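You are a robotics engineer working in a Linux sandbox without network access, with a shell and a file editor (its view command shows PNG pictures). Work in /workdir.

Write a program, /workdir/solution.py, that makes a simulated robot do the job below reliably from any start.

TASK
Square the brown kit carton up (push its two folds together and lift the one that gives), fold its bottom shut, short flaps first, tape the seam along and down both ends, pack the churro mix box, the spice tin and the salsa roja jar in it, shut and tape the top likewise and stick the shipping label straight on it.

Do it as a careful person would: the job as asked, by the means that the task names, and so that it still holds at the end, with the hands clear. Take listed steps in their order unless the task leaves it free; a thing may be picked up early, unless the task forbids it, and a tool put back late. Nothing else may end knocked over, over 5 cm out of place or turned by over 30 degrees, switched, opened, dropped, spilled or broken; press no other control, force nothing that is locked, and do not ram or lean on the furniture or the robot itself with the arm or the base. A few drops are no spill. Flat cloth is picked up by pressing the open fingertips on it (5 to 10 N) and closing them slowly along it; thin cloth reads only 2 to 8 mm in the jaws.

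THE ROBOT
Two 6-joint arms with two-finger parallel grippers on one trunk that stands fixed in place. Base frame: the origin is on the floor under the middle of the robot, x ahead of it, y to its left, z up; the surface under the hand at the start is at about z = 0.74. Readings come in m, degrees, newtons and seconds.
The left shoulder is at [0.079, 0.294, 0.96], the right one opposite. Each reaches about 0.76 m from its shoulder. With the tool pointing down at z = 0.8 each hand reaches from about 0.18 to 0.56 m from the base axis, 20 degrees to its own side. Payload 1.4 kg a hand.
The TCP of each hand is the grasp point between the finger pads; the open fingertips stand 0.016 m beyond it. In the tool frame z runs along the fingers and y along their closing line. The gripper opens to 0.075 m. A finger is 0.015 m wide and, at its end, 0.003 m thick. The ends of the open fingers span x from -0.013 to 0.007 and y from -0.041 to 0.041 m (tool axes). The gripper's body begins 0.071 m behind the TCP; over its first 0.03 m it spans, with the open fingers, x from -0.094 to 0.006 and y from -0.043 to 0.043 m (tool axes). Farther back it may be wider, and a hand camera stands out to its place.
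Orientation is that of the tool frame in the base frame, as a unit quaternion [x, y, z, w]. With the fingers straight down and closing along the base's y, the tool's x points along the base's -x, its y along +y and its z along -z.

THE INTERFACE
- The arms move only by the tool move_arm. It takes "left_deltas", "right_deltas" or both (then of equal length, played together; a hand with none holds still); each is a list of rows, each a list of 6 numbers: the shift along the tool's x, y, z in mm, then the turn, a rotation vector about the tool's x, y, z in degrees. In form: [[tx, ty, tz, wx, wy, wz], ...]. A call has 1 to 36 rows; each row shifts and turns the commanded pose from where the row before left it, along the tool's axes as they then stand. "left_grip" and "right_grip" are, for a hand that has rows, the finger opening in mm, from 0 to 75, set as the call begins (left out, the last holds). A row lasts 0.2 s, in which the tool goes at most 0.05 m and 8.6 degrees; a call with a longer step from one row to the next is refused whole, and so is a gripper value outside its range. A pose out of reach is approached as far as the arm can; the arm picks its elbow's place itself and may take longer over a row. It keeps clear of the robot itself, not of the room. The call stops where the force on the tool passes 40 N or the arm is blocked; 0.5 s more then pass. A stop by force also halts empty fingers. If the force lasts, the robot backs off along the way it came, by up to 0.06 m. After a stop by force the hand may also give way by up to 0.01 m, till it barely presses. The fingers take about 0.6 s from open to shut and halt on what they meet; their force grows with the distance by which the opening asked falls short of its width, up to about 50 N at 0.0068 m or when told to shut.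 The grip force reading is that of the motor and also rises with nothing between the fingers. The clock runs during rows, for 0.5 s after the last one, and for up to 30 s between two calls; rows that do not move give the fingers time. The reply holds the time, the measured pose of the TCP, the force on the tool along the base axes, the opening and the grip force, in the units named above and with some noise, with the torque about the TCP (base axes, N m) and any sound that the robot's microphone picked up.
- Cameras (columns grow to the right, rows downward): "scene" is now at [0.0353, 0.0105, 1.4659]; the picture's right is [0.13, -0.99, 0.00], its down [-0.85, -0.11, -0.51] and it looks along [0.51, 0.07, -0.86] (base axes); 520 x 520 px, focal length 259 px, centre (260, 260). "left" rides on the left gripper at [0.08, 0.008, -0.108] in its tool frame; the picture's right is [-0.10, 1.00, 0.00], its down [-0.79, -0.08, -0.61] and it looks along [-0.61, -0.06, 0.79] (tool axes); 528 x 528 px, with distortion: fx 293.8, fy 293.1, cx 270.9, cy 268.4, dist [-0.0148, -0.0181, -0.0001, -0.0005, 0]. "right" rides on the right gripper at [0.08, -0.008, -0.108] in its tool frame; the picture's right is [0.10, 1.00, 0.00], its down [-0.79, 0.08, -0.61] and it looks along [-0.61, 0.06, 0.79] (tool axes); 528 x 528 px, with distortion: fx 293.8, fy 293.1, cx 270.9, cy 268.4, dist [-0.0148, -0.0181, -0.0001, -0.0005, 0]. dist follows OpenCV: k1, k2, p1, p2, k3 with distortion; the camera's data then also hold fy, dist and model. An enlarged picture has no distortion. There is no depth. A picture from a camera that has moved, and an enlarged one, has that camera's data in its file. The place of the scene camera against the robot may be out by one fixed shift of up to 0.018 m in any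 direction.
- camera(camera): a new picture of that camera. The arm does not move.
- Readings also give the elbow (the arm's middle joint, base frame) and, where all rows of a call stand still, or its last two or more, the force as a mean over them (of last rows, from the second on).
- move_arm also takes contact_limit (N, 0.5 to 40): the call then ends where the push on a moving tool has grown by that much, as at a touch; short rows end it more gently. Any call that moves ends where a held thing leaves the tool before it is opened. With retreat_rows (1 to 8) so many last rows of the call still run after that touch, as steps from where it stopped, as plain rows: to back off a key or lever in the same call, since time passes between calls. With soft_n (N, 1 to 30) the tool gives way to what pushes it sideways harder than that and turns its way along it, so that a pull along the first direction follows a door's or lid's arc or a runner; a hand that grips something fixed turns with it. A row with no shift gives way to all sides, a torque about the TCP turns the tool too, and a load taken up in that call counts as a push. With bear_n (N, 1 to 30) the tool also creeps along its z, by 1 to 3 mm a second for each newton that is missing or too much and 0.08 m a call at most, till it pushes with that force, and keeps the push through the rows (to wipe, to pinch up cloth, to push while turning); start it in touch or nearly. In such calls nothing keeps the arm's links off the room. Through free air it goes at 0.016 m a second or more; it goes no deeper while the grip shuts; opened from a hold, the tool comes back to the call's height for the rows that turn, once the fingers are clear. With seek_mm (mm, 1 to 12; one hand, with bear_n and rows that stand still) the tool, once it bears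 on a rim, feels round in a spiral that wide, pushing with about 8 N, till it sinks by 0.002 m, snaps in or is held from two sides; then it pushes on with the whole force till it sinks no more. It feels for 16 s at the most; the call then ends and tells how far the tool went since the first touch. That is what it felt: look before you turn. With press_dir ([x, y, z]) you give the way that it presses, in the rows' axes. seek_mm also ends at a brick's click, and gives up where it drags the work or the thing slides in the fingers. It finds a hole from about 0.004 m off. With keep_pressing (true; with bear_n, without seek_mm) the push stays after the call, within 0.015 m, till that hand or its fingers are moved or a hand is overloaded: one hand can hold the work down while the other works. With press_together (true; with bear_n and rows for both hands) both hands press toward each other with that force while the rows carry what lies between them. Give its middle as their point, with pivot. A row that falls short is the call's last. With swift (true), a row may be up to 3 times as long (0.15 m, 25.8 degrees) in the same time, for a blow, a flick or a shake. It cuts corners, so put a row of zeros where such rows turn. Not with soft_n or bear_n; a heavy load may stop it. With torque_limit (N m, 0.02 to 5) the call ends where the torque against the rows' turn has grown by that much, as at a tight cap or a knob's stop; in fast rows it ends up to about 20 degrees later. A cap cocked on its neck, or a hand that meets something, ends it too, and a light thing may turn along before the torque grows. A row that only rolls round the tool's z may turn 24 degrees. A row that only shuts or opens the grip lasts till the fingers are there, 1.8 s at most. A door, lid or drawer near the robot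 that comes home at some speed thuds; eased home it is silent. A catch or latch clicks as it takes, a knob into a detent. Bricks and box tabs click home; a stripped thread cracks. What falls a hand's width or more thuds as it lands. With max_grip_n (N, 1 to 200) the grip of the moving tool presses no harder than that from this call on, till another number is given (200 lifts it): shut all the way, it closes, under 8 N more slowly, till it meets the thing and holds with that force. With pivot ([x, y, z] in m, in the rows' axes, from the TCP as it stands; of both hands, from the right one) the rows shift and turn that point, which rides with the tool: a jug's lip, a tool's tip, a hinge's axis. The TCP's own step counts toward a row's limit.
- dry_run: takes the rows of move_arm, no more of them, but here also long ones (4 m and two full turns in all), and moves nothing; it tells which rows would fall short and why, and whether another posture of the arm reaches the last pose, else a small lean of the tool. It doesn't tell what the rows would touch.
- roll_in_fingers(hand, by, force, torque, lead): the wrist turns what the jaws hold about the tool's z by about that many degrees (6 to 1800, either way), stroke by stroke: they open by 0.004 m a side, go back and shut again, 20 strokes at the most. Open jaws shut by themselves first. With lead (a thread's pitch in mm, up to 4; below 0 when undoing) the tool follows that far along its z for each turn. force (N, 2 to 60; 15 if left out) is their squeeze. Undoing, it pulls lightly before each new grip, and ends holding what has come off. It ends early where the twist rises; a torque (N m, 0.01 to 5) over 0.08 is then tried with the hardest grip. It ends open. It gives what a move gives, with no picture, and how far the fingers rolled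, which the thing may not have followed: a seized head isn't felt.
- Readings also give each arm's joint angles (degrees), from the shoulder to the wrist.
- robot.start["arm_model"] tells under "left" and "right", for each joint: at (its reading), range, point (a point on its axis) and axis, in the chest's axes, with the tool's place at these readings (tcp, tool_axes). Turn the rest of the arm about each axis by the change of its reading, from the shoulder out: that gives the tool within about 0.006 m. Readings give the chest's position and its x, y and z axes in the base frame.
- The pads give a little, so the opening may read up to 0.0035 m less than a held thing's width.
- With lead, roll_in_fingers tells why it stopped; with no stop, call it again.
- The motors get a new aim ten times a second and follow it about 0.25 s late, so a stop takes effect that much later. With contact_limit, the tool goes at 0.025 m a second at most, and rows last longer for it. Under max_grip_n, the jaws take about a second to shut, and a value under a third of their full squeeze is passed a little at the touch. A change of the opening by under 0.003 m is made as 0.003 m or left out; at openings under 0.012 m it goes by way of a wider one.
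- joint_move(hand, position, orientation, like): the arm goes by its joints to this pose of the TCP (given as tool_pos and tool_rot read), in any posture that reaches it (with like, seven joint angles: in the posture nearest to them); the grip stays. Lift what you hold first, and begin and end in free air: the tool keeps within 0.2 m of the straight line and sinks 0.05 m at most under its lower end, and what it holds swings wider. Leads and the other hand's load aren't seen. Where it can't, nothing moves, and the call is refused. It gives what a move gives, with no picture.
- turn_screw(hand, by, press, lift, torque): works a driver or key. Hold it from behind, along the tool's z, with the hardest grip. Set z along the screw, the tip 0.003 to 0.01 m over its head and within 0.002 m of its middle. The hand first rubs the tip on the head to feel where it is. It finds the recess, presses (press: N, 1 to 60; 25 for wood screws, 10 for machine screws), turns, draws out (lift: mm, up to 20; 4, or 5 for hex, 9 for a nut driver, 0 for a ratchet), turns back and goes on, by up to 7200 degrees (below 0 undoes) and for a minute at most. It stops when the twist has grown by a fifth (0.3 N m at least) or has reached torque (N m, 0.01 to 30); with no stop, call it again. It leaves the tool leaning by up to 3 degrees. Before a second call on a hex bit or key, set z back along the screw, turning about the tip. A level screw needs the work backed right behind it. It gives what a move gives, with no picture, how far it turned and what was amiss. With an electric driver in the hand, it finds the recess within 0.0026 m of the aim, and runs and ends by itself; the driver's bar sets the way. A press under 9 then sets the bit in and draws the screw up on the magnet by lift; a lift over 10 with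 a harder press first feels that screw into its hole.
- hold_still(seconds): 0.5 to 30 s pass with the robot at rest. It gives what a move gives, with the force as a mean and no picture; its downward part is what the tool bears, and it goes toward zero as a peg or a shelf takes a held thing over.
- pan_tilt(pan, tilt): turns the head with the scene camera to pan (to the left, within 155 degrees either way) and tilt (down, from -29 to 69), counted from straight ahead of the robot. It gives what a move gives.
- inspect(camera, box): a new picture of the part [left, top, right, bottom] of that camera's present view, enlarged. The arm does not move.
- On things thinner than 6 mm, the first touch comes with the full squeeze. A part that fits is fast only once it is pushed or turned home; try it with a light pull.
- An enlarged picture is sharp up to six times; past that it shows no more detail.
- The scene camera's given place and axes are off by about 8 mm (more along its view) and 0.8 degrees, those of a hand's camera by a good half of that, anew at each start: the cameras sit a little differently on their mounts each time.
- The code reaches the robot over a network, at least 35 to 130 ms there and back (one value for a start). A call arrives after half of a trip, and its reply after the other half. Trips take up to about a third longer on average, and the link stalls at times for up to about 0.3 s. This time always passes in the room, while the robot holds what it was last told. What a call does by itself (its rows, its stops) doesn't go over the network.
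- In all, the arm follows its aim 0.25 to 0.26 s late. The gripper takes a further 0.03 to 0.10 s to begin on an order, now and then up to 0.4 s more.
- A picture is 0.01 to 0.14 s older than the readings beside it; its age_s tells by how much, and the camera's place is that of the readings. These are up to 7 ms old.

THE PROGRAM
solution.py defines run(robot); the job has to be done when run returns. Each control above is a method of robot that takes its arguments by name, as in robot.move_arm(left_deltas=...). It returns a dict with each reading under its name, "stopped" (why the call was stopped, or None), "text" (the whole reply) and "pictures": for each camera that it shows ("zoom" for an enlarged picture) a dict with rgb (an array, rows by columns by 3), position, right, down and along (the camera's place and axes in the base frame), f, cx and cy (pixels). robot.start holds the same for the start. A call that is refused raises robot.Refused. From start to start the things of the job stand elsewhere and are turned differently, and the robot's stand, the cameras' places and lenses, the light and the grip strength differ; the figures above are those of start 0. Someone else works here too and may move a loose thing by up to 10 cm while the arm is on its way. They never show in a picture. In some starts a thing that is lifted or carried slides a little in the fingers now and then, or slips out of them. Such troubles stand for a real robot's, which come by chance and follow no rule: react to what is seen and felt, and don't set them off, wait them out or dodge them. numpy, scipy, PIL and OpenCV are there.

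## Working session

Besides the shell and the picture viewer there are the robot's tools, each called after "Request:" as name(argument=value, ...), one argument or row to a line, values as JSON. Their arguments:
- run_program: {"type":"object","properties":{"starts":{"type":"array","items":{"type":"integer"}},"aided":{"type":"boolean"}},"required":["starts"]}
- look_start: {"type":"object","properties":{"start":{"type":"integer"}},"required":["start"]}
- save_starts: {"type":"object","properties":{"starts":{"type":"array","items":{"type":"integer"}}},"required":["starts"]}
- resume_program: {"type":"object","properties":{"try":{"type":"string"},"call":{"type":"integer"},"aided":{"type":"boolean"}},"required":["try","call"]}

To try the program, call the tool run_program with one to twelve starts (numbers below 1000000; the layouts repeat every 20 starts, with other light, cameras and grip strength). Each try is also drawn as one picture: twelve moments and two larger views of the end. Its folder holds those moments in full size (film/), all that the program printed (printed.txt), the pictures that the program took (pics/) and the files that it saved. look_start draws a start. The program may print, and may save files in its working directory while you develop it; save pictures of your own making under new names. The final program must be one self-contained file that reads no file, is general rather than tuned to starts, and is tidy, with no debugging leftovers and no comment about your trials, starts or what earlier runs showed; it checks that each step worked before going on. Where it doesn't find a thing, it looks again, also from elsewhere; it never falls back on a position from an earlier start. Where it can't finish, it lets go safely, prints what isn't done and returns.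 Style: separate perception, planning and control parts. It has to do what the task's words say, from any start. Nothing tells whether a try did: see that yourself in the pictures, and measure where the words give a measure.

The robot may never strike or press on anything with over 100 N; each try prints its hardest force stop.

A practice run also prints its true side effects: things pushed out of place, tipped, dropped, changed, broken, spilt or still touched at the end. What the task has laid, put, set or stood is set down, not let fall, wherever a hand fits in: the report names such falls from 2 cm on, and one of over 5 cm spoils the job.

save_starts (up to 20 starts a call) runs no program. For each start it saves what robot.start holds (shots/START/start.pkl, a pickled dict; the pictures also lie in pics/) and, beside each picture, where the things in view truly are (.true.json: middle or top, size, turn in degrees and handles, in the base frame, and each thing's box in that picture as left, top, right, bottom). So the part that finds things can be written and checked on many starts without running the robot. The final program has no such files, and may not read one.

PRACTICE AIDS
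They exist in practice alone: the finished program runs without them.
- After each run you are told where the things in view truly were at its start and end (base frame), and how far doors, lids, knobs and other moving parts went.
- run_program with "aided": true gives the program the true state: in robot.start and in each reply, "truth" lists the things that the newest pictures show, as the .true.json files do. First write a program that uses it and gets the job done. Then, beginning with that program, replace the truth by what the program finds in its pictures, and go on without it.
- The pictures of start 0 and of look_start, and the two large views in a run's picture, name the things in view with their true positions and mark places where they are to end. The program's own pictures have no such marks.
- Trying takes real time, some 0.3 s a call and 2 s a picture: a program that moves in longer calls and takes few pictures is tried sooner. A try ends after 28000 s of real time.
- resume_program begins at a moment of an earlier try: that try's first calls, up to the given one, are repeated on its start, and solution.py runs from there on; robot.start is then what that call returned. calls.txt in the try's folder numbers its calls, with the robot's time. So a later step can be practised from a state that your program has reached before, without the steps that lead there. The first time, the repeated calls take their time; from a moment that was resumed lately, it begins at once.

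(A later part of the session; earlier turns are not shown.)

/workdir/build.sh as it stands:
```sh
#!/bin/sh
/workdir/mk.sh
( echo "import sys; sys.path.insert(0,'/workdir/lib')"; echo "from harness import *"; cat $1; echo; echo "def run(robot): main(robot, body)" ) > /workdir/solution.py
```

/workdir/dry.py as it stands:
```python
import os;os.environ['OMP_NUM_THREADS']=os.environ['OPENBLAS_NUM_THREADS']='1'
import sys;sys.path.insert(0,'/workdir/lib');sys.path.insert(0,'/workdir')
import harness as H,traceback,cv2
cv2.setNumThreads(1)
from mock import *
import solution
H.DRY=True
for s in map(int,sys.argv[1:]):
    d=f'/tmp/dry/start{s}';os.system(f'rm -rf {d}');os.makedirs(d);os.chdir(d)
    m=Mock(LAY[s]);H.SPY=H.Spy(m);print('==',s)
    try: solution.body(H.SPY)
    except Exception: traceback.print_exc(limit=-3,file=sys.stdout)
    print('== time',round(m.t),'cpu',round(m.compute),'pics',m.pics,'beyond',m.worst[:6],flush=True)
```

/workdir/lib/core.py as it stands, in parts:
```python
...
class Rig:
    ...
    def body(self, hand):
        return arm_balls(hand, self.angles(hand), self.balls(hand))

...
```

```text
truly, parts that move: brown kit carton left bottom flap turns from 90 (shut) to 0 (open) degrees: 0 at the start, 0 to 76.7 on the way, 76.7 at the end; brown kit carton front bottom flap turns from 90 (shut) to 0 (open) degrees: 0 at the start, -2.7 to 0.1 on the way, -1.5 at the end; brown kit carton left wall turns from 90 (shut) to 0 (open) degrees: 2 at the start, 2 to 135 on the way, 87.2 at the end; brown kit carton back bottom flap turns from 90 (shut) to 0 (open) degrees: 0 at the start, -2.6 to 0.3 on the way, -1.5 at the end; brown kit carton back wall turns from 90 (shut) to 0 (open) degrees: 178 at the start, 45 to 178 on the way, 92.8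 at the end; brown kit carton left top flap turns from 90 (shut) to 0 (open) degrees: 0 at the start, 0 to 3.6 on the way, 1.3 at the end; brown kit carton front top flap turns from 90 (shut) to 0 (open) degrees: 0 at the start, -0.9 to 0.6 on the way, -0.8 at the end; brown kit carton back top flap turns from 90 (shut) to 0 (open) degrees: 0 at the start, -0.9 to 0.5 on the way, 0.5 at the end

start 3: the program ran to its end; ended at 18 s after 21 calls; force stops 0; side effects: none; picture: runs/021_start3/film.png
truly, at the start (base frame, m): brown kit carton middle [0.384, -0.143, 0.742], turned -61.0 degrees; churro mix box middle [0.39, 0.071, 0.759], turned -128.0 degrees; brown kit carton inside top [0.345, -0.165, 0.818], turned -61.0 degrees; spice tin middle [0.27, 0.038, 0.756], turned 11.0 degrees; salsa roja jar middle [0.428, 0.231, 0.76], turned -170.0 degrees; shipping label middle [0.536, 0.081, 0.815], turned -70.0 degrees; brown kit carton left bottom flap middle [0.293, -0.153, 0.748], turned to 0.0 degrees (shut 90.0, open 0.0); brown kit carton left wall middle [0.367, -0.112, 0.748], turned to 2.0 degrees (shut 90.0, open 0.0); brown kit carton front bottom flap middle [0.307, -0.186, 0.742], turned to 0.0 degrees (shut 90.0, open 0.0); brown kit carton left top flap middle [0.442, -0.071, 0.748], turned to 0.0 degrees (shut 90.0, open 0.0); brown kit carton front top flap middle [0.462, -0.1, 0.742], turned to 0.0 degrees (shut 90.0, open 0.0); brown kit carton back bottom flap middle [0.379, -0.317, 0.751], turned to 0.0 degrees (shut 90.0, open 0.0); brown kit carton back wall middle [0.457, -0.274, 0.751], turned to 178.0 degrees (shut 90.0, open 0.0); label feeder middle [0.56, 0.09, 0.777], turned -70.0 degrees; brown kit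 carton back top flap middle [0.535, -0.231, 0.751], turned to 0.0 degrees (shut 90.0, open 0.0)
truly, at the end (base frame, m): brown kit carton middle [0.384, -0.143, 0.742], turned -61.0 degrees; churro mix box middle [0.39, 0.071, 0.759], turned -128.0 degrees; brown kit carton inside top [0.345, -0.165, 0.818], turned -61.0 degrees; spice tin middle [0.27, 0.038, 0.756], turned 11.0 degrees; salsa roja jar middle [0.428, 0.231, 0.76], turned -170.0 degrees; shipping label middle [0.536, 0.081, 0.815], turned -70.0 degrees; brown kit carton back bottom flap middle [0.379, -0.317, 0.751], turned to 0.0 degrees (shut 90.0, open 0.0); brown kit carton left wall middle [0.367, -0.112, 0.748], turned to 2.0 degrees (shut 90.0, open 0.0); brown kit carton back wall middle [0.457, -0.274, 0.751], turned to 178.0 degrees (shut 90.0, open 0.0); brown kit carton left bottom flap middle [0.293, -0.153, 0.748], turned to 0.0 degrees (shut 90.0, open 0.0); brown kit carton left top flap middle [0.442, -0.071, 0.748], turned to 0.0 degrees (shut 90.0, open 0.0); brown kit carton front bottom flap middle [0.307, -0.186, 0.742], turned to 0.0 degrees (shut 90.0, open 0.0); red tape gun middle [0.464, -0.604, 0.769], turned -14.0 degrees; brown kit carton front top flap middle [0.462, -0.1, 0.742], turned to 0.0 degrees (shut 90.0, open 0.0); brown kit carton back top flap middle [0.535, -0.231, 0.751], turned to 0.0 degrees (shut 90.0, open 0.0); label feeder middle [0.56, 0.09, 0.777], turned -70.0 degrees
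truly, parts that move: brown kit carton left bottom flap turns from 90 (shut) to 0 (open) degrees: 0 at the start, 0 to 0 on the way, 0 at the end; brown kit carton left wall turns from 90 (shut) to 0 (open) degrees: 2 at the start, 2 to 2 on the way, 2 at the end; brown kit carton front bottom flap turns from 90 (shut) to 0 (open) degrees: 0 at the start, 0 to 0 on the way, 0 at the end; brown kit carton left top flap turns from 90 (shut) to 0 (open) degrees: 0 at the start, 0 to 0 on the way, 0 at the end; brown kit carton front top flap turns from 90 (shut) to 0 (open) degrees: 0 at the start, 0 to 0 on the way, 0 at the end; brown kit carton back bottom flap turns from 90 (shut) to 0 (open) degrees: 0 at the start, 0 to 0 on the way, 0 at the end; brown kit carton back wall turns from 90 (shut) to 0 (open) degrees: 178 at the start, 178 to 178 on the way, 178 at the end; brown kit carton back top flap turns from 90 (shut) to 0 (open) degrees: 0 at the start, 0 to 0 on the way, 0 at the end

start 4: the program ran to its end; ended at 54 s after 52 calls; force stops 0; side effects: none; picture: runs/021_start4/film.png
truly, at the start (base frame, m): brown kit carton middle [0.335, -0.075, 0.742], turned -74.0 degrees; churro mix box middle [0.459, 0.3, 0.759], turned 69.0 degrees; brown kit carton inside top [0.292, -0.087, 0.818], turned -74.0 degrees; spice tin middle [0.391, 0.173, 0.756], turned -23.0 degrees; salsa roja jar middle [0.324, 0.335, 0.76], turned -56.0 degrees; shipping label middle [0.581, 0.188, 0.815], turned -97.0 degrees; brown kit carton left bottom flap middle [0.244, -0.064, 0.748], turned to 0.0 degrees (shut 90.0, open 0.0); brown kit carton left wall middle [0.325, -0.041, 0.748], turned to 2.0 degrees (shut 90.0, open 0.0); brown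 kit carton front bottom flap middle [0.249, -0.099, 0.742], turned to 0.0 degrees (shut 90.0, open 0.0); brown kit carton left top flap middle [0.407, -0.018, 0.748], turned to 0.0 degrees (shut 90.0, open 0.0); brown kit carton front top flap middle [0.42, -0.051, 0.742], turned to 0.0 degrees (shut 90.0, open 0.0); brown kit carton back bottom flap middle [0.29, -0.244, 0.751], turned to 0.0 degrees (shut 90.0, open 0.0); brown kit carton back wall middle [0.376, -0.219, 0.751], turned to 178.0 degrees (shut 90.0, open 0.0); folded teal t-shirt middle [0.426, 0.788, 0.791], turned -90.0 degrees; brown kit carton back top flap middle [0.461, -0.195, 0.751], turned to 0.0 degrees (shut 90.0, open 0.0); folded teal t-shirt middle [0.428, 0.795, 0.771], turned -89.0 degrees
truly, at the end (base frame, m): brown kit carton middle [0.337, -0.081, 0.742], turned -74.0 degrees; churro mix box middle [0.459, 0.3, 0.759], turned 69.0 degrees; brown kit carton inside top [0.294, -0.093, 0.818], turned -74.0 degrees; spice tin middle [0.391, 0.173, 0.756], turned -23.0 degrees; salsa roja jar middle [0.324, 0.335, 0.76], turned -56.0 degrees; shipping label middle [0.365, -0.038, 0.751], turned -136.0 degrees; brown kit carton left top flap middle [0.409, -0.024, 0.748], turned to 0.0 degrees (shut 90.0, open 0.0); brown kit carton left wall middle [0.327, -0.047, 0.748], turned to 2.0 degrees (shut 90.0, open 0.0); brown kit carton front top flap middle [0.422, -0.057, 0.742], turned to 0.0 degrees (shut 90.0, open 0.0); brown kit carton left bottom flap middle [0.245, -0.07, 0.748], turned to 0.0 degrees (shut 90.0, open 0.0); brown kit carton front bottom flap middle [0.251, -0.105, 0.742], turned to 0.0 degrees (shut 90.0, open 0.0); brown kit carton back wall middle [0.377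, -0.225, 0.751], turned to 178.0 degrees (shut 90.0, open 0.0); brown kit carton back top flap middle [0.463, -0.202, 0.751], turned to 0.0 degrees (shut 90.0, open 0.0); brown kit carton back bottom flap middle [0.292, -0.249, 0.751], turned to 0.0 degrees (shut 90.0, open 0.0); label feeder middle [0.607, 0.185, 0.777], turned -97.0 degrees; carton leaflet middle [0.772, -0.14, 0.873], turned -83.0 degrees
truly, parts that move: brown kit carton left bottom flap turns from 90 (shut) to 0 (open) degrees: 0 at the start, 0 to 0 on the way, 0 at the end; brown kit carton left wall turns from 90 (shut) to 0 (open) degrees: 2 at the start, 2 to 2 on the way, 2 at the end; brown kit carton front bottom flap turns from 90 (shut) to 0 (open) degrees: 0 at the start, 0 to 0 on the way, 0 at the end; brown kit carton left top flap turns from 90 (shut) to 0 (open) degrees: 0 at the start, 0 to 0 on the way, 0 at the end; brown kit carton front top flap turns from 90 (shut) to 0 (open) degrees: 0 at the start, 0 to 0 on the way, 0 at the end; brown kit carton back bottom flap turns from 90 (shut) to 0 (open) degrees: 0 at the start, 0 to 0 on the way, 0 at the end; brown kit carton back wall turns from 90 (shut) to 0 (open) degrees: 178 at the start, 178 to 178 on the way, 178 at the end; brown kit carton back top flap turns from 90 (shut) to 0 (open) degrees: 0 at the start, 0 to 0 on the way, 0 at the end

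start 5: the program ran to its end; ended at 66 s after 46 calls; force stops 0; side effects: none; picture: runs/021_start5/film.png
truly, at the start (base frame, m): brown kit carton middle [0.519, -0.215, 0.742], turned -65.0 degrees; churro mix box middle [0.548, 0.012, 0.759], turned -87.0 degrees; brown kit carton inside top [0.479, -0.234, 0.818], turned -65.0 degrees; spice tin middle [0.464, 0.018, 0.756], turned 96.0 degrees; salsa roja jar middle [0.495, 0.112, 0.76], turned -10.0 degrees; shipping label middle [0.707, 0.005, 0.815], turned -63.0 degrees; brown kit carton left bottom flap middle [0.427, -0.22, 0.748], turned to 0.0 degrees (shut 90.0, open 0.0); brown kit carton front bottom flap middle [0.439, -0.253, 0.742], turned to 0.0 degrees (shut 90.0, open 0.0); brown kit carton left wall middle [0.504, -0.184, 0.748], turned to 2.0 degrees (shut 90.0, open 0.0); brown kit carton back bottom flap middle [0.503, -0.389, 0.751], turned to 0.0 degrees (shut 90.0, open 0.0); brown kit carton back wall middle [0.583, -0.351, 0.751], turned to 178.0 degrees (shut 90.0, open 0.0); folded teal t-shirt middle [0.576, 0.588, 0.791], turned -90.0 degrees; brown kit carton left top flap middle [0.581, -0.147, 0.748], turned to 0.0 degrees (shut 90.0, open 0.0); folded teal t-shirt middle [0.578, 0.595, 0.771], turned -89.0 degrees; brown kit carton front top flap middle [0.599, -0.177, 0.742], turned to 0.0 degrees (shut 90.0, open 0.0); folded teal t-shirt middle [0.566, 0.589, 0.75], turned -91.0 degrees
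truly, at the end (base frame, m): brown kit carton middle [0.519, -0.215, 0.742], turned -65.0 degrees; churro mix box middle [0.582, 0.231, 0.759], turned -89.0 degrees; brown kit carton inside top [0.479, -0.234, 0.818], turned -65.0 degrees; spice tin middle [0.462, 0.233, 0.756], turned 91.0 degrees; salsa roja jar middle [0.495, 0.112, 0.76], turned -10.0 degrees; shipping label middle [0.707, 0.005, 0.815], turned -63.0 degrees; label feeder middle [0.73, 0.017, 0.777], turned -63.0 degrees; folded teal t-shirt middle [0.576, 0.588, 0.791], turned -90.0 degrees; folded teal t-shirt middle [0.566, 0.589, 0.75], turned -91.0 degrees; brown kit carton back bottom flap middle [0.503, -0.389, 0.751], turned to 0.0 degrees (shut 90.0, open 0.0); brown kit carton left top flap middle [0.581, -0.147, 0.748], turned to 0.0 degrees (shut 90.0, open 0.0); brown kit carton right bottom flap middle [0.521, -0.419, 0.744], turned to -0.0 degrees (shut 90.0, open 0.0)
truly, parts that move: brown kit carton left bottom flap turns from 90 (shut) to 0 (open) degrees: 0 at the start, 0 to 0 on the way, 0 at the end; brown kit carton front bottom flap turns from 90 (shut) to 0 (open) degrees: 0 at the start, 0 to 0 on the way, 0 at the end; brown kit carton left wall turns from 90 (shut) to 0 (open) degrees: 2 at the start, 2 to 2 on the way, 2 at the end; brown kit carton back bottom flap turns from 90 (shut) to 0 (open) degrees: 0 at the start, 0 to 0 on the way, 0 at the end; brown kit carton back wall turns from 90 (shut) to 0 (open) degrees: 178 at the start, 178 to 178 on the way, 178 at the end; brown kit carton left top flap turns from 90 (shut) to 0 (open) degrees: 0 at the start, 0 to 0 on the way, 0 at the end; brown kit carton front top flap turns from 90 (shut) to 0 (open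) degrees: 0 at the start, 0 to 0 on the way, 0 at the end; brown kit carton back top flap turns from 90 (shut) to 0 (open) degrees: 0 at the start, 0 to 0 on the way, 0 at the end

start 6: the program ran to its end; ended at 55 s after 36 calls; force stops 0; side effects: churro mix box was let fall 5 cm into its place; picture: runs/021_start6/film.png
truly, at the start (base frame, m): brown kit carton middle [0.505, -0.167, 0.742], turned -98.0 degrees; churro mix box middle [0.557, 0.034, 0.759], turned -47.0 degrees; brown kit carton inside top [0.461, -0.16, 0.818], turned -98.0 degrees; spice tin middle [0.438, 0.047, 0.756], turned -130.0 degrees; salsa roja jar middle [0.491, 0.171, 0.76], turned 171.0 degrees; shipping label middle [0.682, 0.081, 0.815], turned -95.0 degrees; brown kit carton back bottom flap middle [0.395, -0.302, 0.751], turned to 0.0 degrees (shut 90.0, open 0.0); brown kit carton front bottom flap middle [0.417, -0.154, 0.742], turned to 0.0 degrees (shut 90.0, open 0.0); brown kit carton left bottom flap middle [0.426, -0.12, 0.748], turned to 0.0 degrees (shut 90.0, open 0.0); brown kit carton back wall middle [0.483, -0.315, 0.751], turned to 178.0 degrees (shut 90.0, open 0.0); brown kit carton left wall middle [0.51, -0.132, 0.748], turned to 2.0 degrees (shut 90.0, open 0.0); brown kit carton back top flap middle [0.57, -0.328, 0.751], turned to 0.0 degrees (shut 90.0, open 0.0); brown kit carton front top flap middle [0.593, -0.18, 0.742], turned to 0.0 degrees (shut 90.0, open 0.0); brown kit carton left top flap middle [0.594, -0.145, 0.748], turned to 0.0 degrees (shut 90.0, open 0.0); folded teal t-shirt middle [0.576, 0.638, 0.791], turned -90.0 degrees; folded teal t-shirt middle [0.578, 0.645, 0.771], turned -89.0 degrees
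truly, at the end (base frame, m): brown kit carton middle [0.505, -0.167, 0.742], turned -98.0 degrees; churro mix box middle [0.553, 0.046, 0.759], turned -51.0 degrees; brown kit carton inside top [0.461, -0.16, 0.818], turned -98.0 degrees; spice tin middle [0.433, 0.287, 0.756], turned -91.0 degrees; salsa roja jar middle [0.491, 0.171, 0.76], turned 171.0 degrees; shipping label middle [0.682, 0.081, 0.815], turned -95.0 degrees; label feeder middle [0.708, 0.079, 0.777], turned -95.0 degrees; brown kit carton left wall middle [0.51, -0.132, 0.748], turned to 2.0 degrees (shut 90.0, open 0.0); brown kit carton left bottom flap middle [0.426, -0.12, 0.748], turned to 0.0 degrees (shut 90.0, open 0.0); brown kit carton left top flap middle [0.594, -0.145, 0.748], turned to 0.0 degrees (shut 90.0, open 0.0); brown kit carton front bottom flap middle [0.417, -0.154, 0.742], turned to 0.0 degrees (shut 90.0, open 0.0); brown kit carton front top flap middle [0.593, -0.18, 0.742], turned to 0.0 degrees (shut 90.0, open 0.0); brown kit carton right bottom flap middle [0.393, -0.337, 0.744], turned to -0.0 degrees (shut 90.0, open 0.0); brown kit carton back bottom flap middle [0.395, -0.302, 0.751], turned to 0.0 degrees (shut 90.0, open 0.0); brown kit carton right wall middle [0.477, -0.35, 0.744], turned to 2.0 degrees (shut 90.0, open 0.0); brown kit carton back wall middle [0.483, -0.315, 0.751], turned to 178.0 degrees (shut 90.0, open 0.0)
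truly, parts that move: brown kit carton back bottom flap turns from 90 (shut) to 0 (open) degrees: 0 at the start, 0 to 0 on the way, 0 at the end; brown kit carton front bottom flap turns from 90 (shut) to 0 (open) degrees: 0 at the start, 0 to 0 on the way, 0 at the end; brown kit carton left bottom flap turns from 90 (shut) to 0 (open) degrees: 0 at the start, 0 to 0 on the way, 0 at the end; brown kit carton back wall turns from 90 (shut) to 0 (open) degrees: 178 at the start, 178 to 178 on the way, 178 at the end; brown kit carton left wall turns from 90 (shut) to 0 (open) degrees: 2 at the start, 2 to 2 on the way, 2 at the end; brown kit carton back top flap turns from 90 (shut) to 0 (open) degrees: 0 at the start, 0 to 0 on the way, 0 at the end; brown kit carton front top flap turns from 90 (shut) to 0 (open) degrees: 0 at the start, 0 to 0 on the way, 0 at the end; brown kit carton left top flap turns from 90 (shut) to 0 (open) degrees: 0 at the start, 0 to 0 on the way, 0 at the end

start 7: the program ran to its end; ended at 17 s after 19 calls; force stops 0; side effects: none; picture: runs/021_start7/film.png
truly, at the start (base frame, m): brown kit carton middle [0.433, -0.083, 0.742], turned -72.0 degrees; churro mix box middle [0.374, 0.121, 0.759], turned -42.0 degrees; brown kit carton inside top [0.391, -0.097, 0.818], turned -72.0 degrees; spice tin middle [0.496, 0.271, 0.756], turned 59.0 degrees; salsa roja jar middle [0.507, 0.117, 0.76], turned -73.0 degrees; shipping label middle [0.626, 0.145, 0.815], turned -116.0 degrees; brown kit carton front bottom flap middle [0.349, -0.111, 0.742], turned to 0.0 degrees (shut 90.0, open 0.0); brown kit carton back bottom flap middle [0.395, -0.253, 0.751], turned to 0.0 degrees (shut 90.0, open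 0.0); brown kit carton left bottom flap middle [0.342, -0.076, 0.748], turned to 0.0 degrees (shut 90.0, open 0.0); brown kit carton back wall middle [0.48, -0.226, 0.751], turned to 178.0 degrees (shut 90.0, open 0.0); brown kit carton left wall middle [0.423, -0.05, 0.748], turned to 2.0 degrees (shut 90.0, open 0.0); brown kit carton front top flap middle [0.518, -0.056, 0.742], turned to 0.0 degrees (shut 90.0, open 0.0); brown kit carton left top flap middle [0.503, -0.024, 0.748], turned to 0.0 degrees (shut 90.0, open 0.0); brown kit carton back top flap middle [0.564, -0.198, 0.751], turned to 0.0 degrees (shut 90.0, open 0.0); red tape gun middle [0.49, -0.447, 0.769], turned 20.0 degrees; label feeder middle [0.649, 0.134, 0.777], turned -116.0 degrees
truly, at the end (base frame, m): brown kit carton middle [0.433, -0.083, 0.742], turned -72.0 degrees; churro mix box middle [0.374, 0.121, 0.759], turned -42.0 degrees; brown kit carton inside top [0.391, -0.097, 0.818], turned -72.0 degrees; spice tin middle [0.496, 0.271, 0.756], turned 59.0 degrees; salsa roja jar middle [0.507, 0.117, 0.76], turned -73.0 degrees; shipping label middle [0.626, 0.145, 0.815], turned -116.0 degrees; brown kit carton left bottom flap middle [0.342, -0.076, 0.748], turned to 0.0 degrees (shut 90.0, open 0.0); brown kit carton left wall middle [0.423, -0.05, 0.748], turned to 2.0 degrees (shut 90.0, open 0.0); brown kit carton front bottom flap middle [0.349, -0.111, 0.742], turned to 0.0 degrees (shut 90.0, open 0.0); red tape gun middle [0.49, -0.447, 0.769], turned 20.0 degrees; brown kit carton left top flap middle [0.503, -0.024, 0.748], turned to 0.0 degrees (shut 90.0, open 0.0); brown kit carton right bottom flap middle [0.41, -0.285, 0.744], turned to -0.0 degrees (shut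 90.0, open 0.0); brown kit carton right wall middle [0.491, -0.259, 0.744], turned to 2.0 degrees (shut 90.0, open 0.0); brown kit carton front top flap middle [0.518, -0.056, 0.742], turned to 0.0 degrees (shut 90.0, open 0.0); brown kit carton back bottom flap middle [0.395, -0.253, 0.751], turned to 0.0 degrees (shut 90.0, open 0.0); brown kit carton back wall middle [0.48, -0.226, 0.751], turned to 178.0 degrees (shut 90.0, open 0.0)
truly, parts that move: brown kit carton front bottom flap turns from 90 (shut) to 0 (open) degrees: 0 at the start, 0 to 0 on the way, 0 at the end; brown kit carton back bottom flap turns from 90 (shut) to 0 (open) degrees: 0 at the start, 0 to 0 on the way, 0 at the end; brown kit carton left bottom flap turns from 90 (shut) to 0 (open) degrees: 0 at the start, 0 to 0 on the way, 0 at the end; brown kit carton back wall turns from 90 (shut) to 0 (open) degrees: 178 at the start, 178 to 178 on the way, 178 at the end; brown kit carton left wall turns from 90 (shut) to 0 (open) degrees: 2 at the start, 2 to 2 on the way, 2 at the end; brown kit carton front top flap turns from 90 (shut) to 0 (open) degrees: 0 at the start, 0 to 0 on the way, 0 at the end; brown kit carton left top flap turns from 90 (shut) to 0 (open) degrees: 0 at the start, 0 to 0 on the way, 0 at the end; brown kit carton back top flap turns from 90 (shut) to 0 (open) degrees: 0 at the start, 0 to 0 on the way, 0 at the end

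start 8: the program ran to its end; ended at 60 s after 42 calls; force stops 0; side effects: none; picture: runs/021_start8/film.png
truly, at the start (base frame, m): churro mix box middle [0.463, -0.071, 0.759], turned 16.0 degrees; brown kit carton inside top [0.47, -0.25, 0.818], turned -91.0 degrees; spice tin middle [0.481, 0.07, 0.756], turned -80.0 degrees; salsa roja jar middle [0.322, -0.052, 0.76], turned 94.0 degrees; shipping label middle [0.595, -0.052, 0.815], turned -89.0 degrees; brown kit carton left bottom flap middle [0.43, -0.215, 0.748], turned to 0.0 degrees (shut 90.0, open 0.0); brown kit carton front bottom flap middle [0.426, -0.25, 0.742], turned to 0.0 degrees (shut 90.0, open 0.0); folded teal t-shirt middle [0.476, 0.538, 0.791], turned -90.0 degrees; brown kit carton back bottom flap middle [0.424, -0.4, 0.751], turned to 0.0 degrees (shut 90.0, open 0.0); folded teal t-shirt middle [0.478, 0.545, 0.771], turned -89.0 degrees; folded teal t-shirt middle [0.466, 0.539, 0.75], turned -91.0 degrees; brown kit carton left wall middle [0.515, -0.215, 0.748], turned to 2.0 degrees (shut 90.0, open 0.0); brown kit carton back wall middle [0.513, -0.4, 0.751], turned to 178.0 degrees (shut 90.0, open 0.0); brown kit carton left top flap middle [0.6, -0.216, 0.748], turned to 0.0 degrees (shut 90.0, open 0.0); brown kit carton front top flap middle [0.603, -0.251, 0.742], turned to 0.0 degrees (shut 90.0, open 0.0); brown kit carton back top flap middle [0.602, -0.401, 0.751], turned to 0.0 degrees (shut 90.0, open 0.0)
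truly, at the end (base frame, m): brown kit carton middle [0.514, -0.251, 0.742], turned -91.0 degrees; churro mix box middle [0.406, 0.187, 0.759], turned 0.0 degrees; brown kit carton inside top [0.47, -0.25, 0.818], turned -91.0 degrees; spice tin middle [0.513, 0.187, 0.756], turned -88.0 degrees; salsa roja jar middle [0.322, -0.052, 0.76], turned 94.0 degrees; shipping label middle [0.595, -0.052, 0.815], turned -89.0 degrees; label feeder middle [0.621, -0.052, 0.777], turned -89.0 degrees; brown kit carton right bottom flap middle [0.428, -0.435, 0.744], turned to -0.0 degrees (shut 90.0, open 0.0); folded teal t-shirt middle [0.476, 0.538, 0.791], turned -90.0 degrees; brown kit carton back bottom flap middle [0.424, -0.4, 0.751], turned to 0.0 degrees (shut 90.0, open 0.0); folded teal t-shirt middle [0.466, 0.539, 0.75], turned -91.0 degrees; folded teal t-shirt middle [0.478, 0.545, 0.771], turned -89.0 degrees; red tape gun middle [0.469, -0.615, 0.769], turned 0.0 degrees; brown kit carton left bottom flap middle [0.43, -0.215, 0.748], turned to 0.0 degrees (shut 90.0, open 0.0); brown kit carton back wall middle [0.513, -0.4, 0.751], turned to 178.0 degrees (shut 90.0, open 0.0); brown kit carton left wall middle [0.515, -0.215, 0.748], turned to 2.0 degrees (shut 90.0, open 0.0)
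truly, parts that move: brown kit carton left bottom flap turns from 90 (shut) to 0 (open) degrees: 0 at the start, 0 to 0 on the way, 0 at the end; brown kit carton front bottom flap turns from 90 (shut) to 0 (open) degrees: 0 at the start, 0 to 0 on the way, 0 at the end; brown kit carton back bottom flap turns from 90 (shut) to 0 (open) degrees: 0 at the start, 0 to 0 on the way, 0 at the end; brown kit carton left wall turns from 90 (shut) to 0 (open) degrees: 2 at the start, 2 to 2 on the way, 2 at the end; brown kit carton back wall turns from 90 (shut) to 0 (open) degrees: 178 at the start, 178 to 178 on the way, 178 at the end; brown kit carton left top flap turns from 90 (shut) to 0 (open) degrees: 0 at the start, 0 to 0 on the way, 0 at the end; brown kit carton front top flap turns from 90 (shut) to 0 (open) degrees: 0 at the start, 0 to 0 on the way, 0 at the end; brown kit carton back top flap turns from 90 (shut) to 0 (open) degrees: 0 at the start, 0 to 0 on the way, 0 at the end

start 9: the program ran to its end; ended at 66 s after 50 calls; force stops 0; side effects: tk carton left is still touched; tk gun is still touched; picture: runs/021_start9/film.png
truly, at the start (base frame, m): brown kit carton middle [0.499, -0.206, 0.742], turned -73.0 degrees; churro mix box middle [0.515, 0.013, 0.759], turned 36.0 degrees; brown kit carton inside top [0.456, -0.219, 0.818], turned -73.0 degrees; spice tin middle [0.394, 0.043, 0.756], turned 78.0 degrees; salsa roja jar middle [0.426, 0.236, 0.76], turned 0.0 degrees; shipping label middle [0.627, 0.05, 0.815], turned -93.0 degrees; brown kit carton left bottom flap middle [0.407, -0.197, 0.748], turned to 0.0 degrees (shut 90.0, open 0.0); brown kit carton front bottom flap middle [0.414, -0.232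, 0.742], turned to 0.0 degrees (shut 90.0, open 0.0); brown kit carton left wall middle [0.488, -0.172, 0.748], turned to 2.0 degrees (shut 90.0, open 0.0); brown kit carton back bottom flap middle [0.457, -0.375, 0.751], turned to 0.0 degrees (shut 90.0, open 0.0); brown kit carton back wall middle [0.542, -0.349, 0.751], turned to 178.0 degrees (shut 90.0, open 0.0); brown kit carton left top flap middle [0.57, -0.148, 0.748], turned to 0.0 degrees (shut 90.0, open 0.0); brown kit carton front top flap middle [0.584, -0.18, 0.742], turned to 0.0 degrees (shut 90.0, open 0.0); brown kit carton back top flap middle [0.627, -0.324, 0.751], turned to 0.0 degrees (shut 90.0, open 0.0); label feeder middle [0.653, 0.049, 0.777], turned -93.0 degrees
truly, at the end (base frame, m): brown kit carton middle [0.507, -0.221, 0.742], turned -75.0 degrees; churro mix box middle [0.515, 0.013, 0.759], turned 36.0 degrees; brown kit carton inside top [0.464, -0.232, 0.818], turned -75.0 degrees; spice tin middle [0.394, 0.043, 0.756], turned 78.0 degrees; salsa roja jar middle [0.426, 0.236, 0.76], turned 0.0 degrees; shipping label middle [0.627, 0.05, 0.815], turned -93.0 degrees; brown kit carton left wall middle [0.498, -0.187, 0.748], turned to 2.0 degrees (shut 90.0, open 0.0); red tape gun middle [0.468, -0.425, 0.943], turned 97.0 degrees; brown kit carton left bottom flap middle [0.416, -0.208, 0.748], turned to 0.0 degrees (shut 90.0, open 0.0); brown kit carton left top flap middle [0.581, -0.165, 0.748], turned to 0.0 degrees (shut 90.0, open 0.0); brown kit carton front bottom flap middle [0.422, -0.243, 0.742], turned to 0.0 degrees (shut 90.0, open 0.0); brown kit carton front top flap middle [0.593, -0.198, 0.742], turned to 0.0 degrees (shut 90.0, open 0.0); brown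 kit carton back bottom flap middle [0.46, -0.388, 0.751], turned to 0.5 degrees (shut 90.0, open 0.0); brown kit carton back wall middle [0.546, -0.366, 0.751], turned to 178.0 degrees (shut 90.0, open 0.0); label feeder middle [0.653, 0.049, 0.777], turned -93.0 degrees; brown kit carton back top flap middle [0.632, -0.343, 0.751], turned to 0.0 degrees (shut 90.0, open 0.0)
truly, parts that move: brown kit carton left bottom flap turns from 90 (shut) to 0 (open) degrees: 0 at the start, 0 to 0 on the way, 0 at the end; brown kit carton front bottom flap turns from 90 (shut) to 0 (open) degrees: 0 at the start, 0 to 0 on the way, 0 at the end; brown kit carton left wall turns from 90 (shut) to 0 (open) degrees: 2 at the start, 2 to 2 on the way, 2 at the end; brown kit carton back bottom flap turns from 90 (shut) to 0 (open) degrees: 0 at the start, 0 to 0.6 on the way, 0.5 at the end; brown kit carton back wall turns from 90 (shut) to 0 (open) degrees: 178 at the start, 178 to 178 on the way, 178 at the end; brown kit carton left top flap turns from 90 (shut) to 0 (open) degrees: 0 at the start, 0 to 0 on the way, 0 at the end; brown kit carton front top flap turns from 90 (shut) to 0 (open) degrees: 0 at the start, 0 to 0 on the way, 0 at the end; brown kit carton back top flap turns from 90 (shut) to 0 (open) degrees: 0 at the start, 0 to 0 on the way, 0 at the end

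start 10: the program ran to its end; ended at 56 s after 52 calls; force stops 0; side effects: tk label is still touched; picture: runs/021_start10/film.png
truly, at the start (base frame, m): brown kit carton middle [0.32, -0.099, 0.742], turned -77.0 degrees; churro mix box middle [0.384, 0.129, 0.759], turned -108.0 degrees; brown kit carton inside top [0.277, -0.11, 0.818], turned -77.0 degrees; spice tin middle [0.29, 0.168, 0.756], turned 98.0 degrees; salsa roja jar middle [0.291, 0.302, 0.76], turned -4.0 degrees; shipping label middle [0.503, 0.183, 0.815], turned -124.0 degrees; brown kit carton left bottom flap middle [0.229, -0.084, 0.748], turned to 0.0 degrees (shut 90.0, open 0.0); brown kit carton left wall middle [0.312, -0.065, 0.748], turned to 2.0 degrees (shut 90.0, open 0.0); brown kit carton front bottom flap middle [0.234, -0.12, 0.742], turned to 0.0 degrees (shut 90.0, open 0.0); label feeder middle [0.524, 0.169, 0.777], turned -124.0 degrees; brown kit carton left top flap middle [0.395, -0.046, 0.748], turned to 0.0 degrees (shut 90.0, open 0.0); brown kit carton front top flap middle [0.407, -0.079, 0.742], turned to 0.0 degrees (shut 90.0, open 0.0); brown kit carton back bottom flap middle [0.268, -0.266, 0.751], turned to 0.0 degrees (shut 90.0, open 0.0); brown kit carton back wall middle [0.354, -0.245, 0.751], turned to 178.0 degrees (shut 90.0, open 0.0); brown kit carton back top flap middle [0.441, -0.225, 0.751], turned to 0.0 degrees (shut 90.0, open 0.0)
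truly, at the end (base frame, m): brown kit carton middle [0.32, -0.099, 0.742], turned -77.0 degrees; churro mix box middle [0.384, 0.129, 0.759], turned -108.0 degrees; brown kit carton inside top [0.277, -0.11, 0.818], turned -77.0 degrees; spice tin middle [0.29, 0.168, 0.756], turned 98.0 degrees; salsa roja jar middle [0.291, 0.302, 0.76], turned -4.0 degrees; shipping label middle [0.334, -0.003, 0.791], turned 158.0 degrees; brown kit carton left wall middle [0.312, -0.065, 0.748], turned to 2.0 degrees (shut 90.0, open 0.0); brown kit carton front bottom flap middle [0.234, -0.12, 0.742], turned to 0.0 degrees (shut 90.0, open 0.0); brown kit carton left bottom flap middle [0.229, -0.084, 0.748], turned to 0.0 degrees (shut 90.0, open 0.0); brown kit carton left top flap middle [0.395, -0.046, 0.748], turned to 0.0 degrees (shut 90.0, open 0.0); brown kit carton front top flap middle [0.407, -0.079, 0.742], turned to 0.0 degrees (shut 90.0, open 0.0); brown kit carton back wall middle [0.354, -0.245, 0.751], turned to 178.0 degrees (shut 90.0, open 0.0); brown kit carton back bottom flap middle [0.268, -0.266, 0.751], turned to 0.0 degrees (shut 90.0, open 0.0); brown kit carton back top flap middle [0.441, -0.225, 0.751], turned to 0.0 degrees (shut 90.0, open 0.0); label feeder middle [0.524, 0.169, 0.777], turned -124.0 degrees; red tape gun middle [0.453, -0.477, 0.769], turned -13.0 degrees
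truly, parts that move: brown kit carton left bottom flap turns from 90 (shut) to 0 (open) degrees: 0 at the start, 0 to 0 on the way, 0 at the end; brown kit carton left wall turns from 90 (shut) to 0 (open) degrees: 2 at the start, 2 to 2 on the way, 2 at the end; brown kit carton front bottom flap turns from 90 (shut) to 0 (open) degrees: 0 at the start, 0 to 0 on the way, 0 at the end; brown kit carton left top flap turns from 90 (shut) to 0 (open) degrees: 0 at the start, 0 to 0 on the way, 0 at the end; brown kit carton front top flap turns from 90 (shut) to 0 (open) degrees: 0 at the start, 0 to 0 on the way, 0 at the end; brown kit carton back bottom flap turns from 90 (shut) to 0 (open) degrees: 0 at the start, 0 to 0 on the way, 0 at the end; brown kit carton back wall turns from 90 (shut) to 0 (open) degrees: 178 at the start, 178 to 178 on the way, 178 at the end; brown kit carton back top flap turns from 90 (shut) to 0 (open) degrees: 0 at the start, 0 to 0 on the way, 0 at the end

start 11: the program ran to its end; ended at 54 s after 40 calls; force stops 0; side effects: none; picture: runs/021_start11/film.png
truly, at the start (base frame, m): churro mix box middle [0.493, 0.223, 0.759], turned -29.0 degrees; brown kit carton inside top [0.474, -0.186, 0.818], turned -106.0 degrees; spice tin middle [0.515, 0.047, 0.756], turned -58.0 degrees; salsa roja jar middle [0.389, -0.048, 0.76], turned -86.0 degrees; shipping label middle [0.648, 0.03, 0.815], turned -74.0 degrees; folded teal t-shirt middle [0.526, 0.588, 0.791], turned -90.0 degrees; folded teal t-shirt middle [0.528, 0.595, 0.771], turned -89.0 degrees; folded teal t-shirt middle [0.516, 0.589, 0.75], turned -91.0 degrees; brown kit carton front bottom flap middle [0.432, -0.174, 0.742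], turned to 0.0 degrees (shut 90.0, open 0.0); brown kit carton left bottom flap middle [0.445, -0.141, 0.748], turned to 0.0 degrees (shut 90.0, open 0.0); brown kit carton back bottom flap middle [0.391, -0.318, 0.751], turned to 0.0 degrees (shut 90.0, open 0.0); brown kit carton left wall middle [0.527, -0.164, 0.748], turned to 2.0 degrees (shut 90.0, open 0.0); brown kit carton back wall middle [0.477, -0.342, 0.751], turned to 178.0 degrees (shut 90.0, open 0.0); brown kit carton left top flap middle [0.608, -0.186, 0.748], turned to 0.0 degrees (shut 90.0, open 0.0); brown kit carton front top flap middle [0.603, -0.221, 0.742], turned to 0.0 degrees (shut 90.0, open 0.0); brown kit carton back top flap middle [0.563, -0.366, 0.751], turned to 0.0 degrees (shut 90.0, open 0.0)
truly, at the end (base frame, m): brown kit carton middle [0.517, -0.198, 0.742], turned -106.0 degrees; churro mix box middle [0.493, 0.223, 0.759], turned -29.0 degrees; brown kit carton inside top [0.474, -0.186, 0.818], turned -106.0 degrees; spice tin middle [0.515, 0.047, 0.756], turned -58.0 degrees; salsa roja jar middle [0.389, -0.048, 0.76], turned -86.0 degrees; shipping label middle [0.648, 0.03, 0.815], turned -74.0 degrees; brown kit carton right bottom flap middle [0.386, -0.353, 0.744], turned to -0.0 degrees (shut 90.0, open 0.0); brown kit carton back bottom flap middle [0.391, -0.318, 0.751], turned to 0.0 degrees (shut 90.0, open 0.0); brown kit carton right wall middle [0.468, -0.376, 0.744], turned to 2.0 degrees (shut 90.0, open 0.0); folded teal t-shirt middle [0.526, 0.588, 0.791], turned -90.0 degrees; brown kit carton back wall middle [0.477, -0.342, 0.751], turned to 178.0 degrees (shut 90.0, open 0.0); folded teal t-shirt middle [0.528, 0.595, 0.771], turned -89.0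 degrees; folded teal t-shirt middle [0.516, 0.589, 0.75], turned -91.0 degrees; red tape gun middle [0.554, -0.572, 0.769], turned 3.0 degrees
truly, parts that move: brown kit carton front bottom flap turns from 90 (shut) to 0 (open) degrees: 0 at the start, 0 to 0 on the way, 0 at the end; brown kit carton left bottom flap turns from 90 (shut) to 0 (open) degrees: 0 at the start, 0 to 0 on the way, 0 at the end; brown kit carton back bottom flap turns from 90 (shut) to 0 (open) degrees: 0 at the start, 0 to 0 on the way, 0 at the end; brown kit carton left wall turns from 90 (shut) to 0 (open) degrees: 2 at the start, 2 to 2 on the way, 2 at the end; brown kit carton back wall turns from 90 (shut) to 0 (open) degrees: 178 at the start, 178 to 178 on the way, 178 at the end; brown kit carton left top flap turns from 90 (shut) to 0 (open) degrees: 0 at the start, 0 to 0 on the way, 0 at the end; brown kit carton front top flap turns from 90 (shut) to 0 (open) degrees: 0 at the start, 0 to 0 on the way, 0 at the end; brown kit carton back top flap turns from 90 (shut) to 0 (open) degrees: 0 at the start, 0 to 0 on the way, 0 at the end
```

```bash
cd /workdir
cat > lg <<'E'
#!/bin/sh
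# lg RUN START [pattern] [width]
sed 's/np.float64//g; s/array//g; s/  */ /g; s/\[ /[/g; s/ \]/]/g; s/,//g; s/\. / /g; s/\.\]/]/g; s/[()]//g' /workdir/runs/*$1_start$2/log.txt | grep -E "${3:-.}" | grep -v '^ *[~^]*$' | cut -c1-${4:-170}
E
for s in 3 7 5 6 8 11; do echo "== $s"; ./lg 021 $s | tail -n +3 | grep -vE "^ (File|rig|hand|self|b\.|f,|clear|k=|return)" | tail -7; done; ./lg 021 7
```

```text
== 3
 try: bodySPY
 raise Failuref"the {name} is not to be seen"
core.Failure: the salsa roja jar is not to be seen
[21 18s] end
== 7
 try: bodySPY
 raise Failuref"the {name} is not to be seen"
core.Failure: the spice tin is not to be seen
[19 17s] end
== 5
[36 52s] carry churro mix box 126
[46 66s] put [0.575 0.235 -89.907] [[0.582 0.231 0.759] -89.0 0]
[46 66s] carry salsa roja jar 68
Traceback most recent call last:
 raise Failuref"no way to carry the {name}"
core.Failure: no way to carry the salsa roja jar
[46 66s] end
== 6
[30 46s] put [0.43 0.284 -90.244] [[0.433 0.287 0.756] -91.0 0]
[30 46s] carry churro mix box 244
 !stopped move_arm stopped in row 5 left hand: the held thing left the tool; the commanded pose is now the measured one
Traceback most recent call last:
 raise Stoppedself.reply["stopped"]
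core.Stopped: stopped in row 5 left hand: the held thing left the tool; the commanded pose is now the measured one
[36 54s] end
== 8
[32 45s] carry churro mix box 178
[42 60s] put [0.407 0.185 179.89] [[0.406 0.187 0.759] 0.0 0]
[42 60s] carry salsa roja jar 128
Traceback most recent call last:
 raise Failuref"no way to carry the {name}"
core.Failure: no way to carry the salsa roja jar
[42 60s] end
== 11
[21 18s] goal 0.3608554787586762 [0.48 -0.05 -75]
[21 18s] carry spice tin 198
Traceback most recent call last:
 fvar=PLAN[s%20];fbvar
 raise Failuref"the {name} could not be picked up"
core.Failure: the spice tin could not be picked up
[40 54s] end
Traceback most recent call last:
 File "/workdir/lib/harness.py" line 46 in main
 try: bodySPY
 File "solution.py" line 149 in body
 b.survey;say'survey'b.carton.placetr'brown kit carton'b.rig.calibration.offsets;saveb'survey'
 File "/workdir/lib/core.py" line 1524 in survey
 raise Failuref"the {name} is not to be seen"
core.Failure: the spice tin is not to be seen
[19 17s] end
```

```bash
cd /workdir && ./lg 021 1 | tail -n +2; echo; ./lg 021 2 | tail -n +12
```

```text
[21 19s] checkpoint survey
[21 19s] styles {'left': 10 0 'right': 0 0} [0.4 -0.14 -100]
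[21 19s] goal 0.3608554787586752 [0.4 -0.05 -75]
[21 19s] carry spice tin 918
[32 51s] put [0.4 0.349 -90.154] [[0.407 0.352 0.756] -89.0 0]
[32 51s] carry churro mix box 512
[42 68s] put [0.501 0.331 -90.161] [[0.507 0.332 0.759] 91.0 0]
[43 71s] slide 1.0
[47 80s] slid 0.957983193277311 [0.411 -0.144 -95.174] [[0.42 -0.141 0.742] -95.0 0]
[47 80s] checkpoint clear
[49 86s] touch l [-135 -1 5] r [284 2 7] d 419 F [[-1 0 5] [-1 0 1]] 2.0
[50 87s] load l [-106 -5 3] r [257 2 7] d 363 F [[-3 1 4] [4 2 1]] 2.0
[51 90s] lift l [-104 -6 4] r [250 -2 52] d 357 F [[-11 -1 4] [7 -4 1]] 6.0
[52 91s] 35 l [-104 -6 4] r [226 -1 91] d 341 F [[-8 -1 2] [10 3 3]] 36.4
[53 93s] 50 l [-105 -5 4] r [198 -1 121] d 324 F [[-7 -2 3] [7 1 3]] 52.8
[54 94s] 70 l [-106 -5 3] r [156 -2 144] d 298 F [[-2 0 4] [3 1 2]] 71.5
[55 96s] 90 l [-107 -5 3] r [107 -2 153] d 262 F [[1 2 2] [4 1 2]] 90.7
[56 97s] 112 l [-107 -5 3] r [49 -1 143] d 210 F [[-0 1 2] [1 1 1]] 113.7
[57 99s] 130 l [-109 -3 3] r [16 -4 118] d 170 F [[-0 1 3] [3 -1 3]] 134.7
[58 105s] held l [-109 -3 3] r [16 -4 118] d 169 F [[-1 1 2] [3 -2 3]] 135.0
[59 107s] free l [-124 -1 3] r [166 0 161] d 330 F [[-1 0 3] [-1 -3 -1]] 90.2
[60 107s] seen 0.8099173553719008 [0.404 -0.139 -95.246] 89.66889379472069 [[0.413 -0.137 0.742] -95.0 0]
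[62 109s] checkpoint square
[62 109s] turn 0.9196152422706633 [[[-69 34 -62]
 [-39 19 12]] [[19 26 83]
 [44 26 78]]]
[64 114s] squeezed [[-7 -1 0] [5 0 -0]] 88.4
[65 119s] turned [[0.414 -0.138 0.742] -88.0 0] 103.5
[69 122s] stands 0.08665497002046724 [0.4 -0.05 -75] 90.0 [[0.431 -0.2 0.742] -89.0 0] 127.4 [0.2 -0.0 0.1 0.0] [0.1 -0.0 -0.8 1.2]
[70 122s] checkpoint turned
[70 122s] short 0.48065249331256954 [[[-0  -0.9 -0.5]
 [0.1 0.5 -0.9]] [[0  -0.9 -0.5]
 [-0.2 0.5 -0.9]]]
[72 127s] 10 [0.2 -0.0 0.1 0.0] [[-1 -1 -1] [3 5 1]]
[73 128s] 50 [0.2 -0.0 0.1 0.0] [[-5 -2 -2] [1 0 1]]
[74 130s] 90 [0.2 -0.0 0.1 0.0] [[-4 -3 -1] [1 -4 -0]]
[75 130s] 125 [0.2 -0.0 0.1 0.0] [[-3 -1 -0] [-0 -6 4]]
[77 132s] free 0 [0.2 -0.0 0.1 0.0] [0.1 -0.0 -0.8 1.2] 90.2 [[0.432 -0.2 0.742] -89.0 0]
[79 141s] held [0.2 -0.0 0.1 0.0]
[80 143s] free 6 [0.2 -0.0 0.1 0.0] [0.1 -0.0 -0.8 1.2] 90.2 [[0.433 -0.2 0.742] -90.0 0]
[82 158s] held [0.2 -0.0 0.1 0.0]
[83 160s] free 12 [0.2 -0.0 0.1 0.0] [0.1 -0.0 -0.8 1.2] 90.2 [[0.434 -0.2 0.742] -90.0 0]
[84 160s] checkpoint short
[84 160s] end

[49 76s] touch l [-138 -2 1] r [283 1 10] d 421 F [[-0 2 2] [0 -1 5]] 2.0
[50 78s] load l [-106 -4 2] r [257 0 9] d 363 F [[-2 -0 3] [5 1 3]] 2.0
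[51 81s] lift l [-103 -4 3] r [245 -4 58] d 352 F [[-11 -2 2] [10 -2 3]] 20.3
[52 82s] 35 l [-103 -4 4] r [225 -3 94] d 340 F [[-12 -1 -1] [10 -2 5]] 37.0
[53 83s] 50 l [-105 -4 3] r [203 -4 119] d 329 F [[-5 2 2] [7 -1 2]] 50.3
[54 84s] 70 l [-107 -4 2] r [156 -3 146] d 300 F [[-2 -0 2] [5 3 2]] 71.7
[55 86s] 90 l [-108 -4 1] r [107 -2 153] d 263 F [[-1 -1 5] [1 -1 -0]] 91.0
[56 87s] 112 l [-108 -4 2] r [51 -1 141] d 211 F [[-1 0 3] [1 4 1]] 113.8
[57 89s] 130 l [-109 -3 2] r [16 -6 116] d 170 F [[-0 -1 3] [3 -2 3]] 135.0
[58 95s] held l [-109 -3 2] r [16 -6 116] d 170 F [[-2 -1 3] [4 -1 3]] 135.0
[59 97s] free l [-125 -1 1] r [167 -1 160] d 333 F [[1 -1 2] [-3 -5 0]] 90.1
[60 97s] seen 0.6666666666666666 [0.394 -0.144 -102.343] 89.99142302267768 [[0.405 -0.145 0.742] -103.0 0]
[62 98s] checkpoint square
[62 98s] turn 0.787620391194091 [[[-74 28 -75]
 [8 15 -26]] [[-45 21 -13]
 [-19 20 -15]]]
[64 104s] squeezed [[-6 1 -2] [5 2 -2]] 89.3
[65 109s] turned [[0.359 -0.096 0.899] -98.0 89] 97.0
[69 112s] stands 0.5958904109589042 [0.431 -0.1 -97.109] 84.73100699578633 [[0.362 -0.097 0.866] -97.0 90] 97.2 [0.1 -0.0 0.3 0.0] [0.6 0.0 0.5 1.3]
[70 112s] checkpoint turned
[70 112s] short 0.29423212484906275 [[[-0.2 -0.9 -0.4]
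 [-0.2 0.5 -0.8]] [[0.1 -0.9 -0.5]
 [-0.1 0.5 -0.9]]]
[72 116s] 10 [0.1 4.0 0.3 4.5] [[-5 -6 -2] [2 0 -2]]
[73 117s] 50 [0.1 21.1 0.3 29.0] [[-6 -4 2] [6 -3 2]]
[74 118s] 90 [-2.7 60.4 -2.6 61.2] [[-7 -6 3] [3 -1 4]]
 !stopped move_arm stopped in row 3 left hand: the arm was blocked hand on something outside; the commanded pose is now the measured one
Traceback most recent call last:
 File "solution.py" line 150 in body
 fvar=PLAN[s%20];fbvar
 File "solution.py" line 75 in carton_test
 for k in range15: rig.stroke{h:[f[h][k]] for h in HANDS}speed=.08;sayangles[k]flaps'bottom'[forcebh@c.ground[:3:3].round for h in HANDS]
 File "/workdir/lib/core.py" line 1366 in stroke
 self.sendself.paced{hand: poses + poses[-1:] * rest for hand poses in commands.items} openings **options
 File "/workdir/lib/core.py" line 1339 in send
 raise Stoppedself.reply["stopped"]
core.Stopped: stopped in row 3 left hand: the arm was blocked hand on something outside; the commanded pose is now the measured one
[75 120s] end
```

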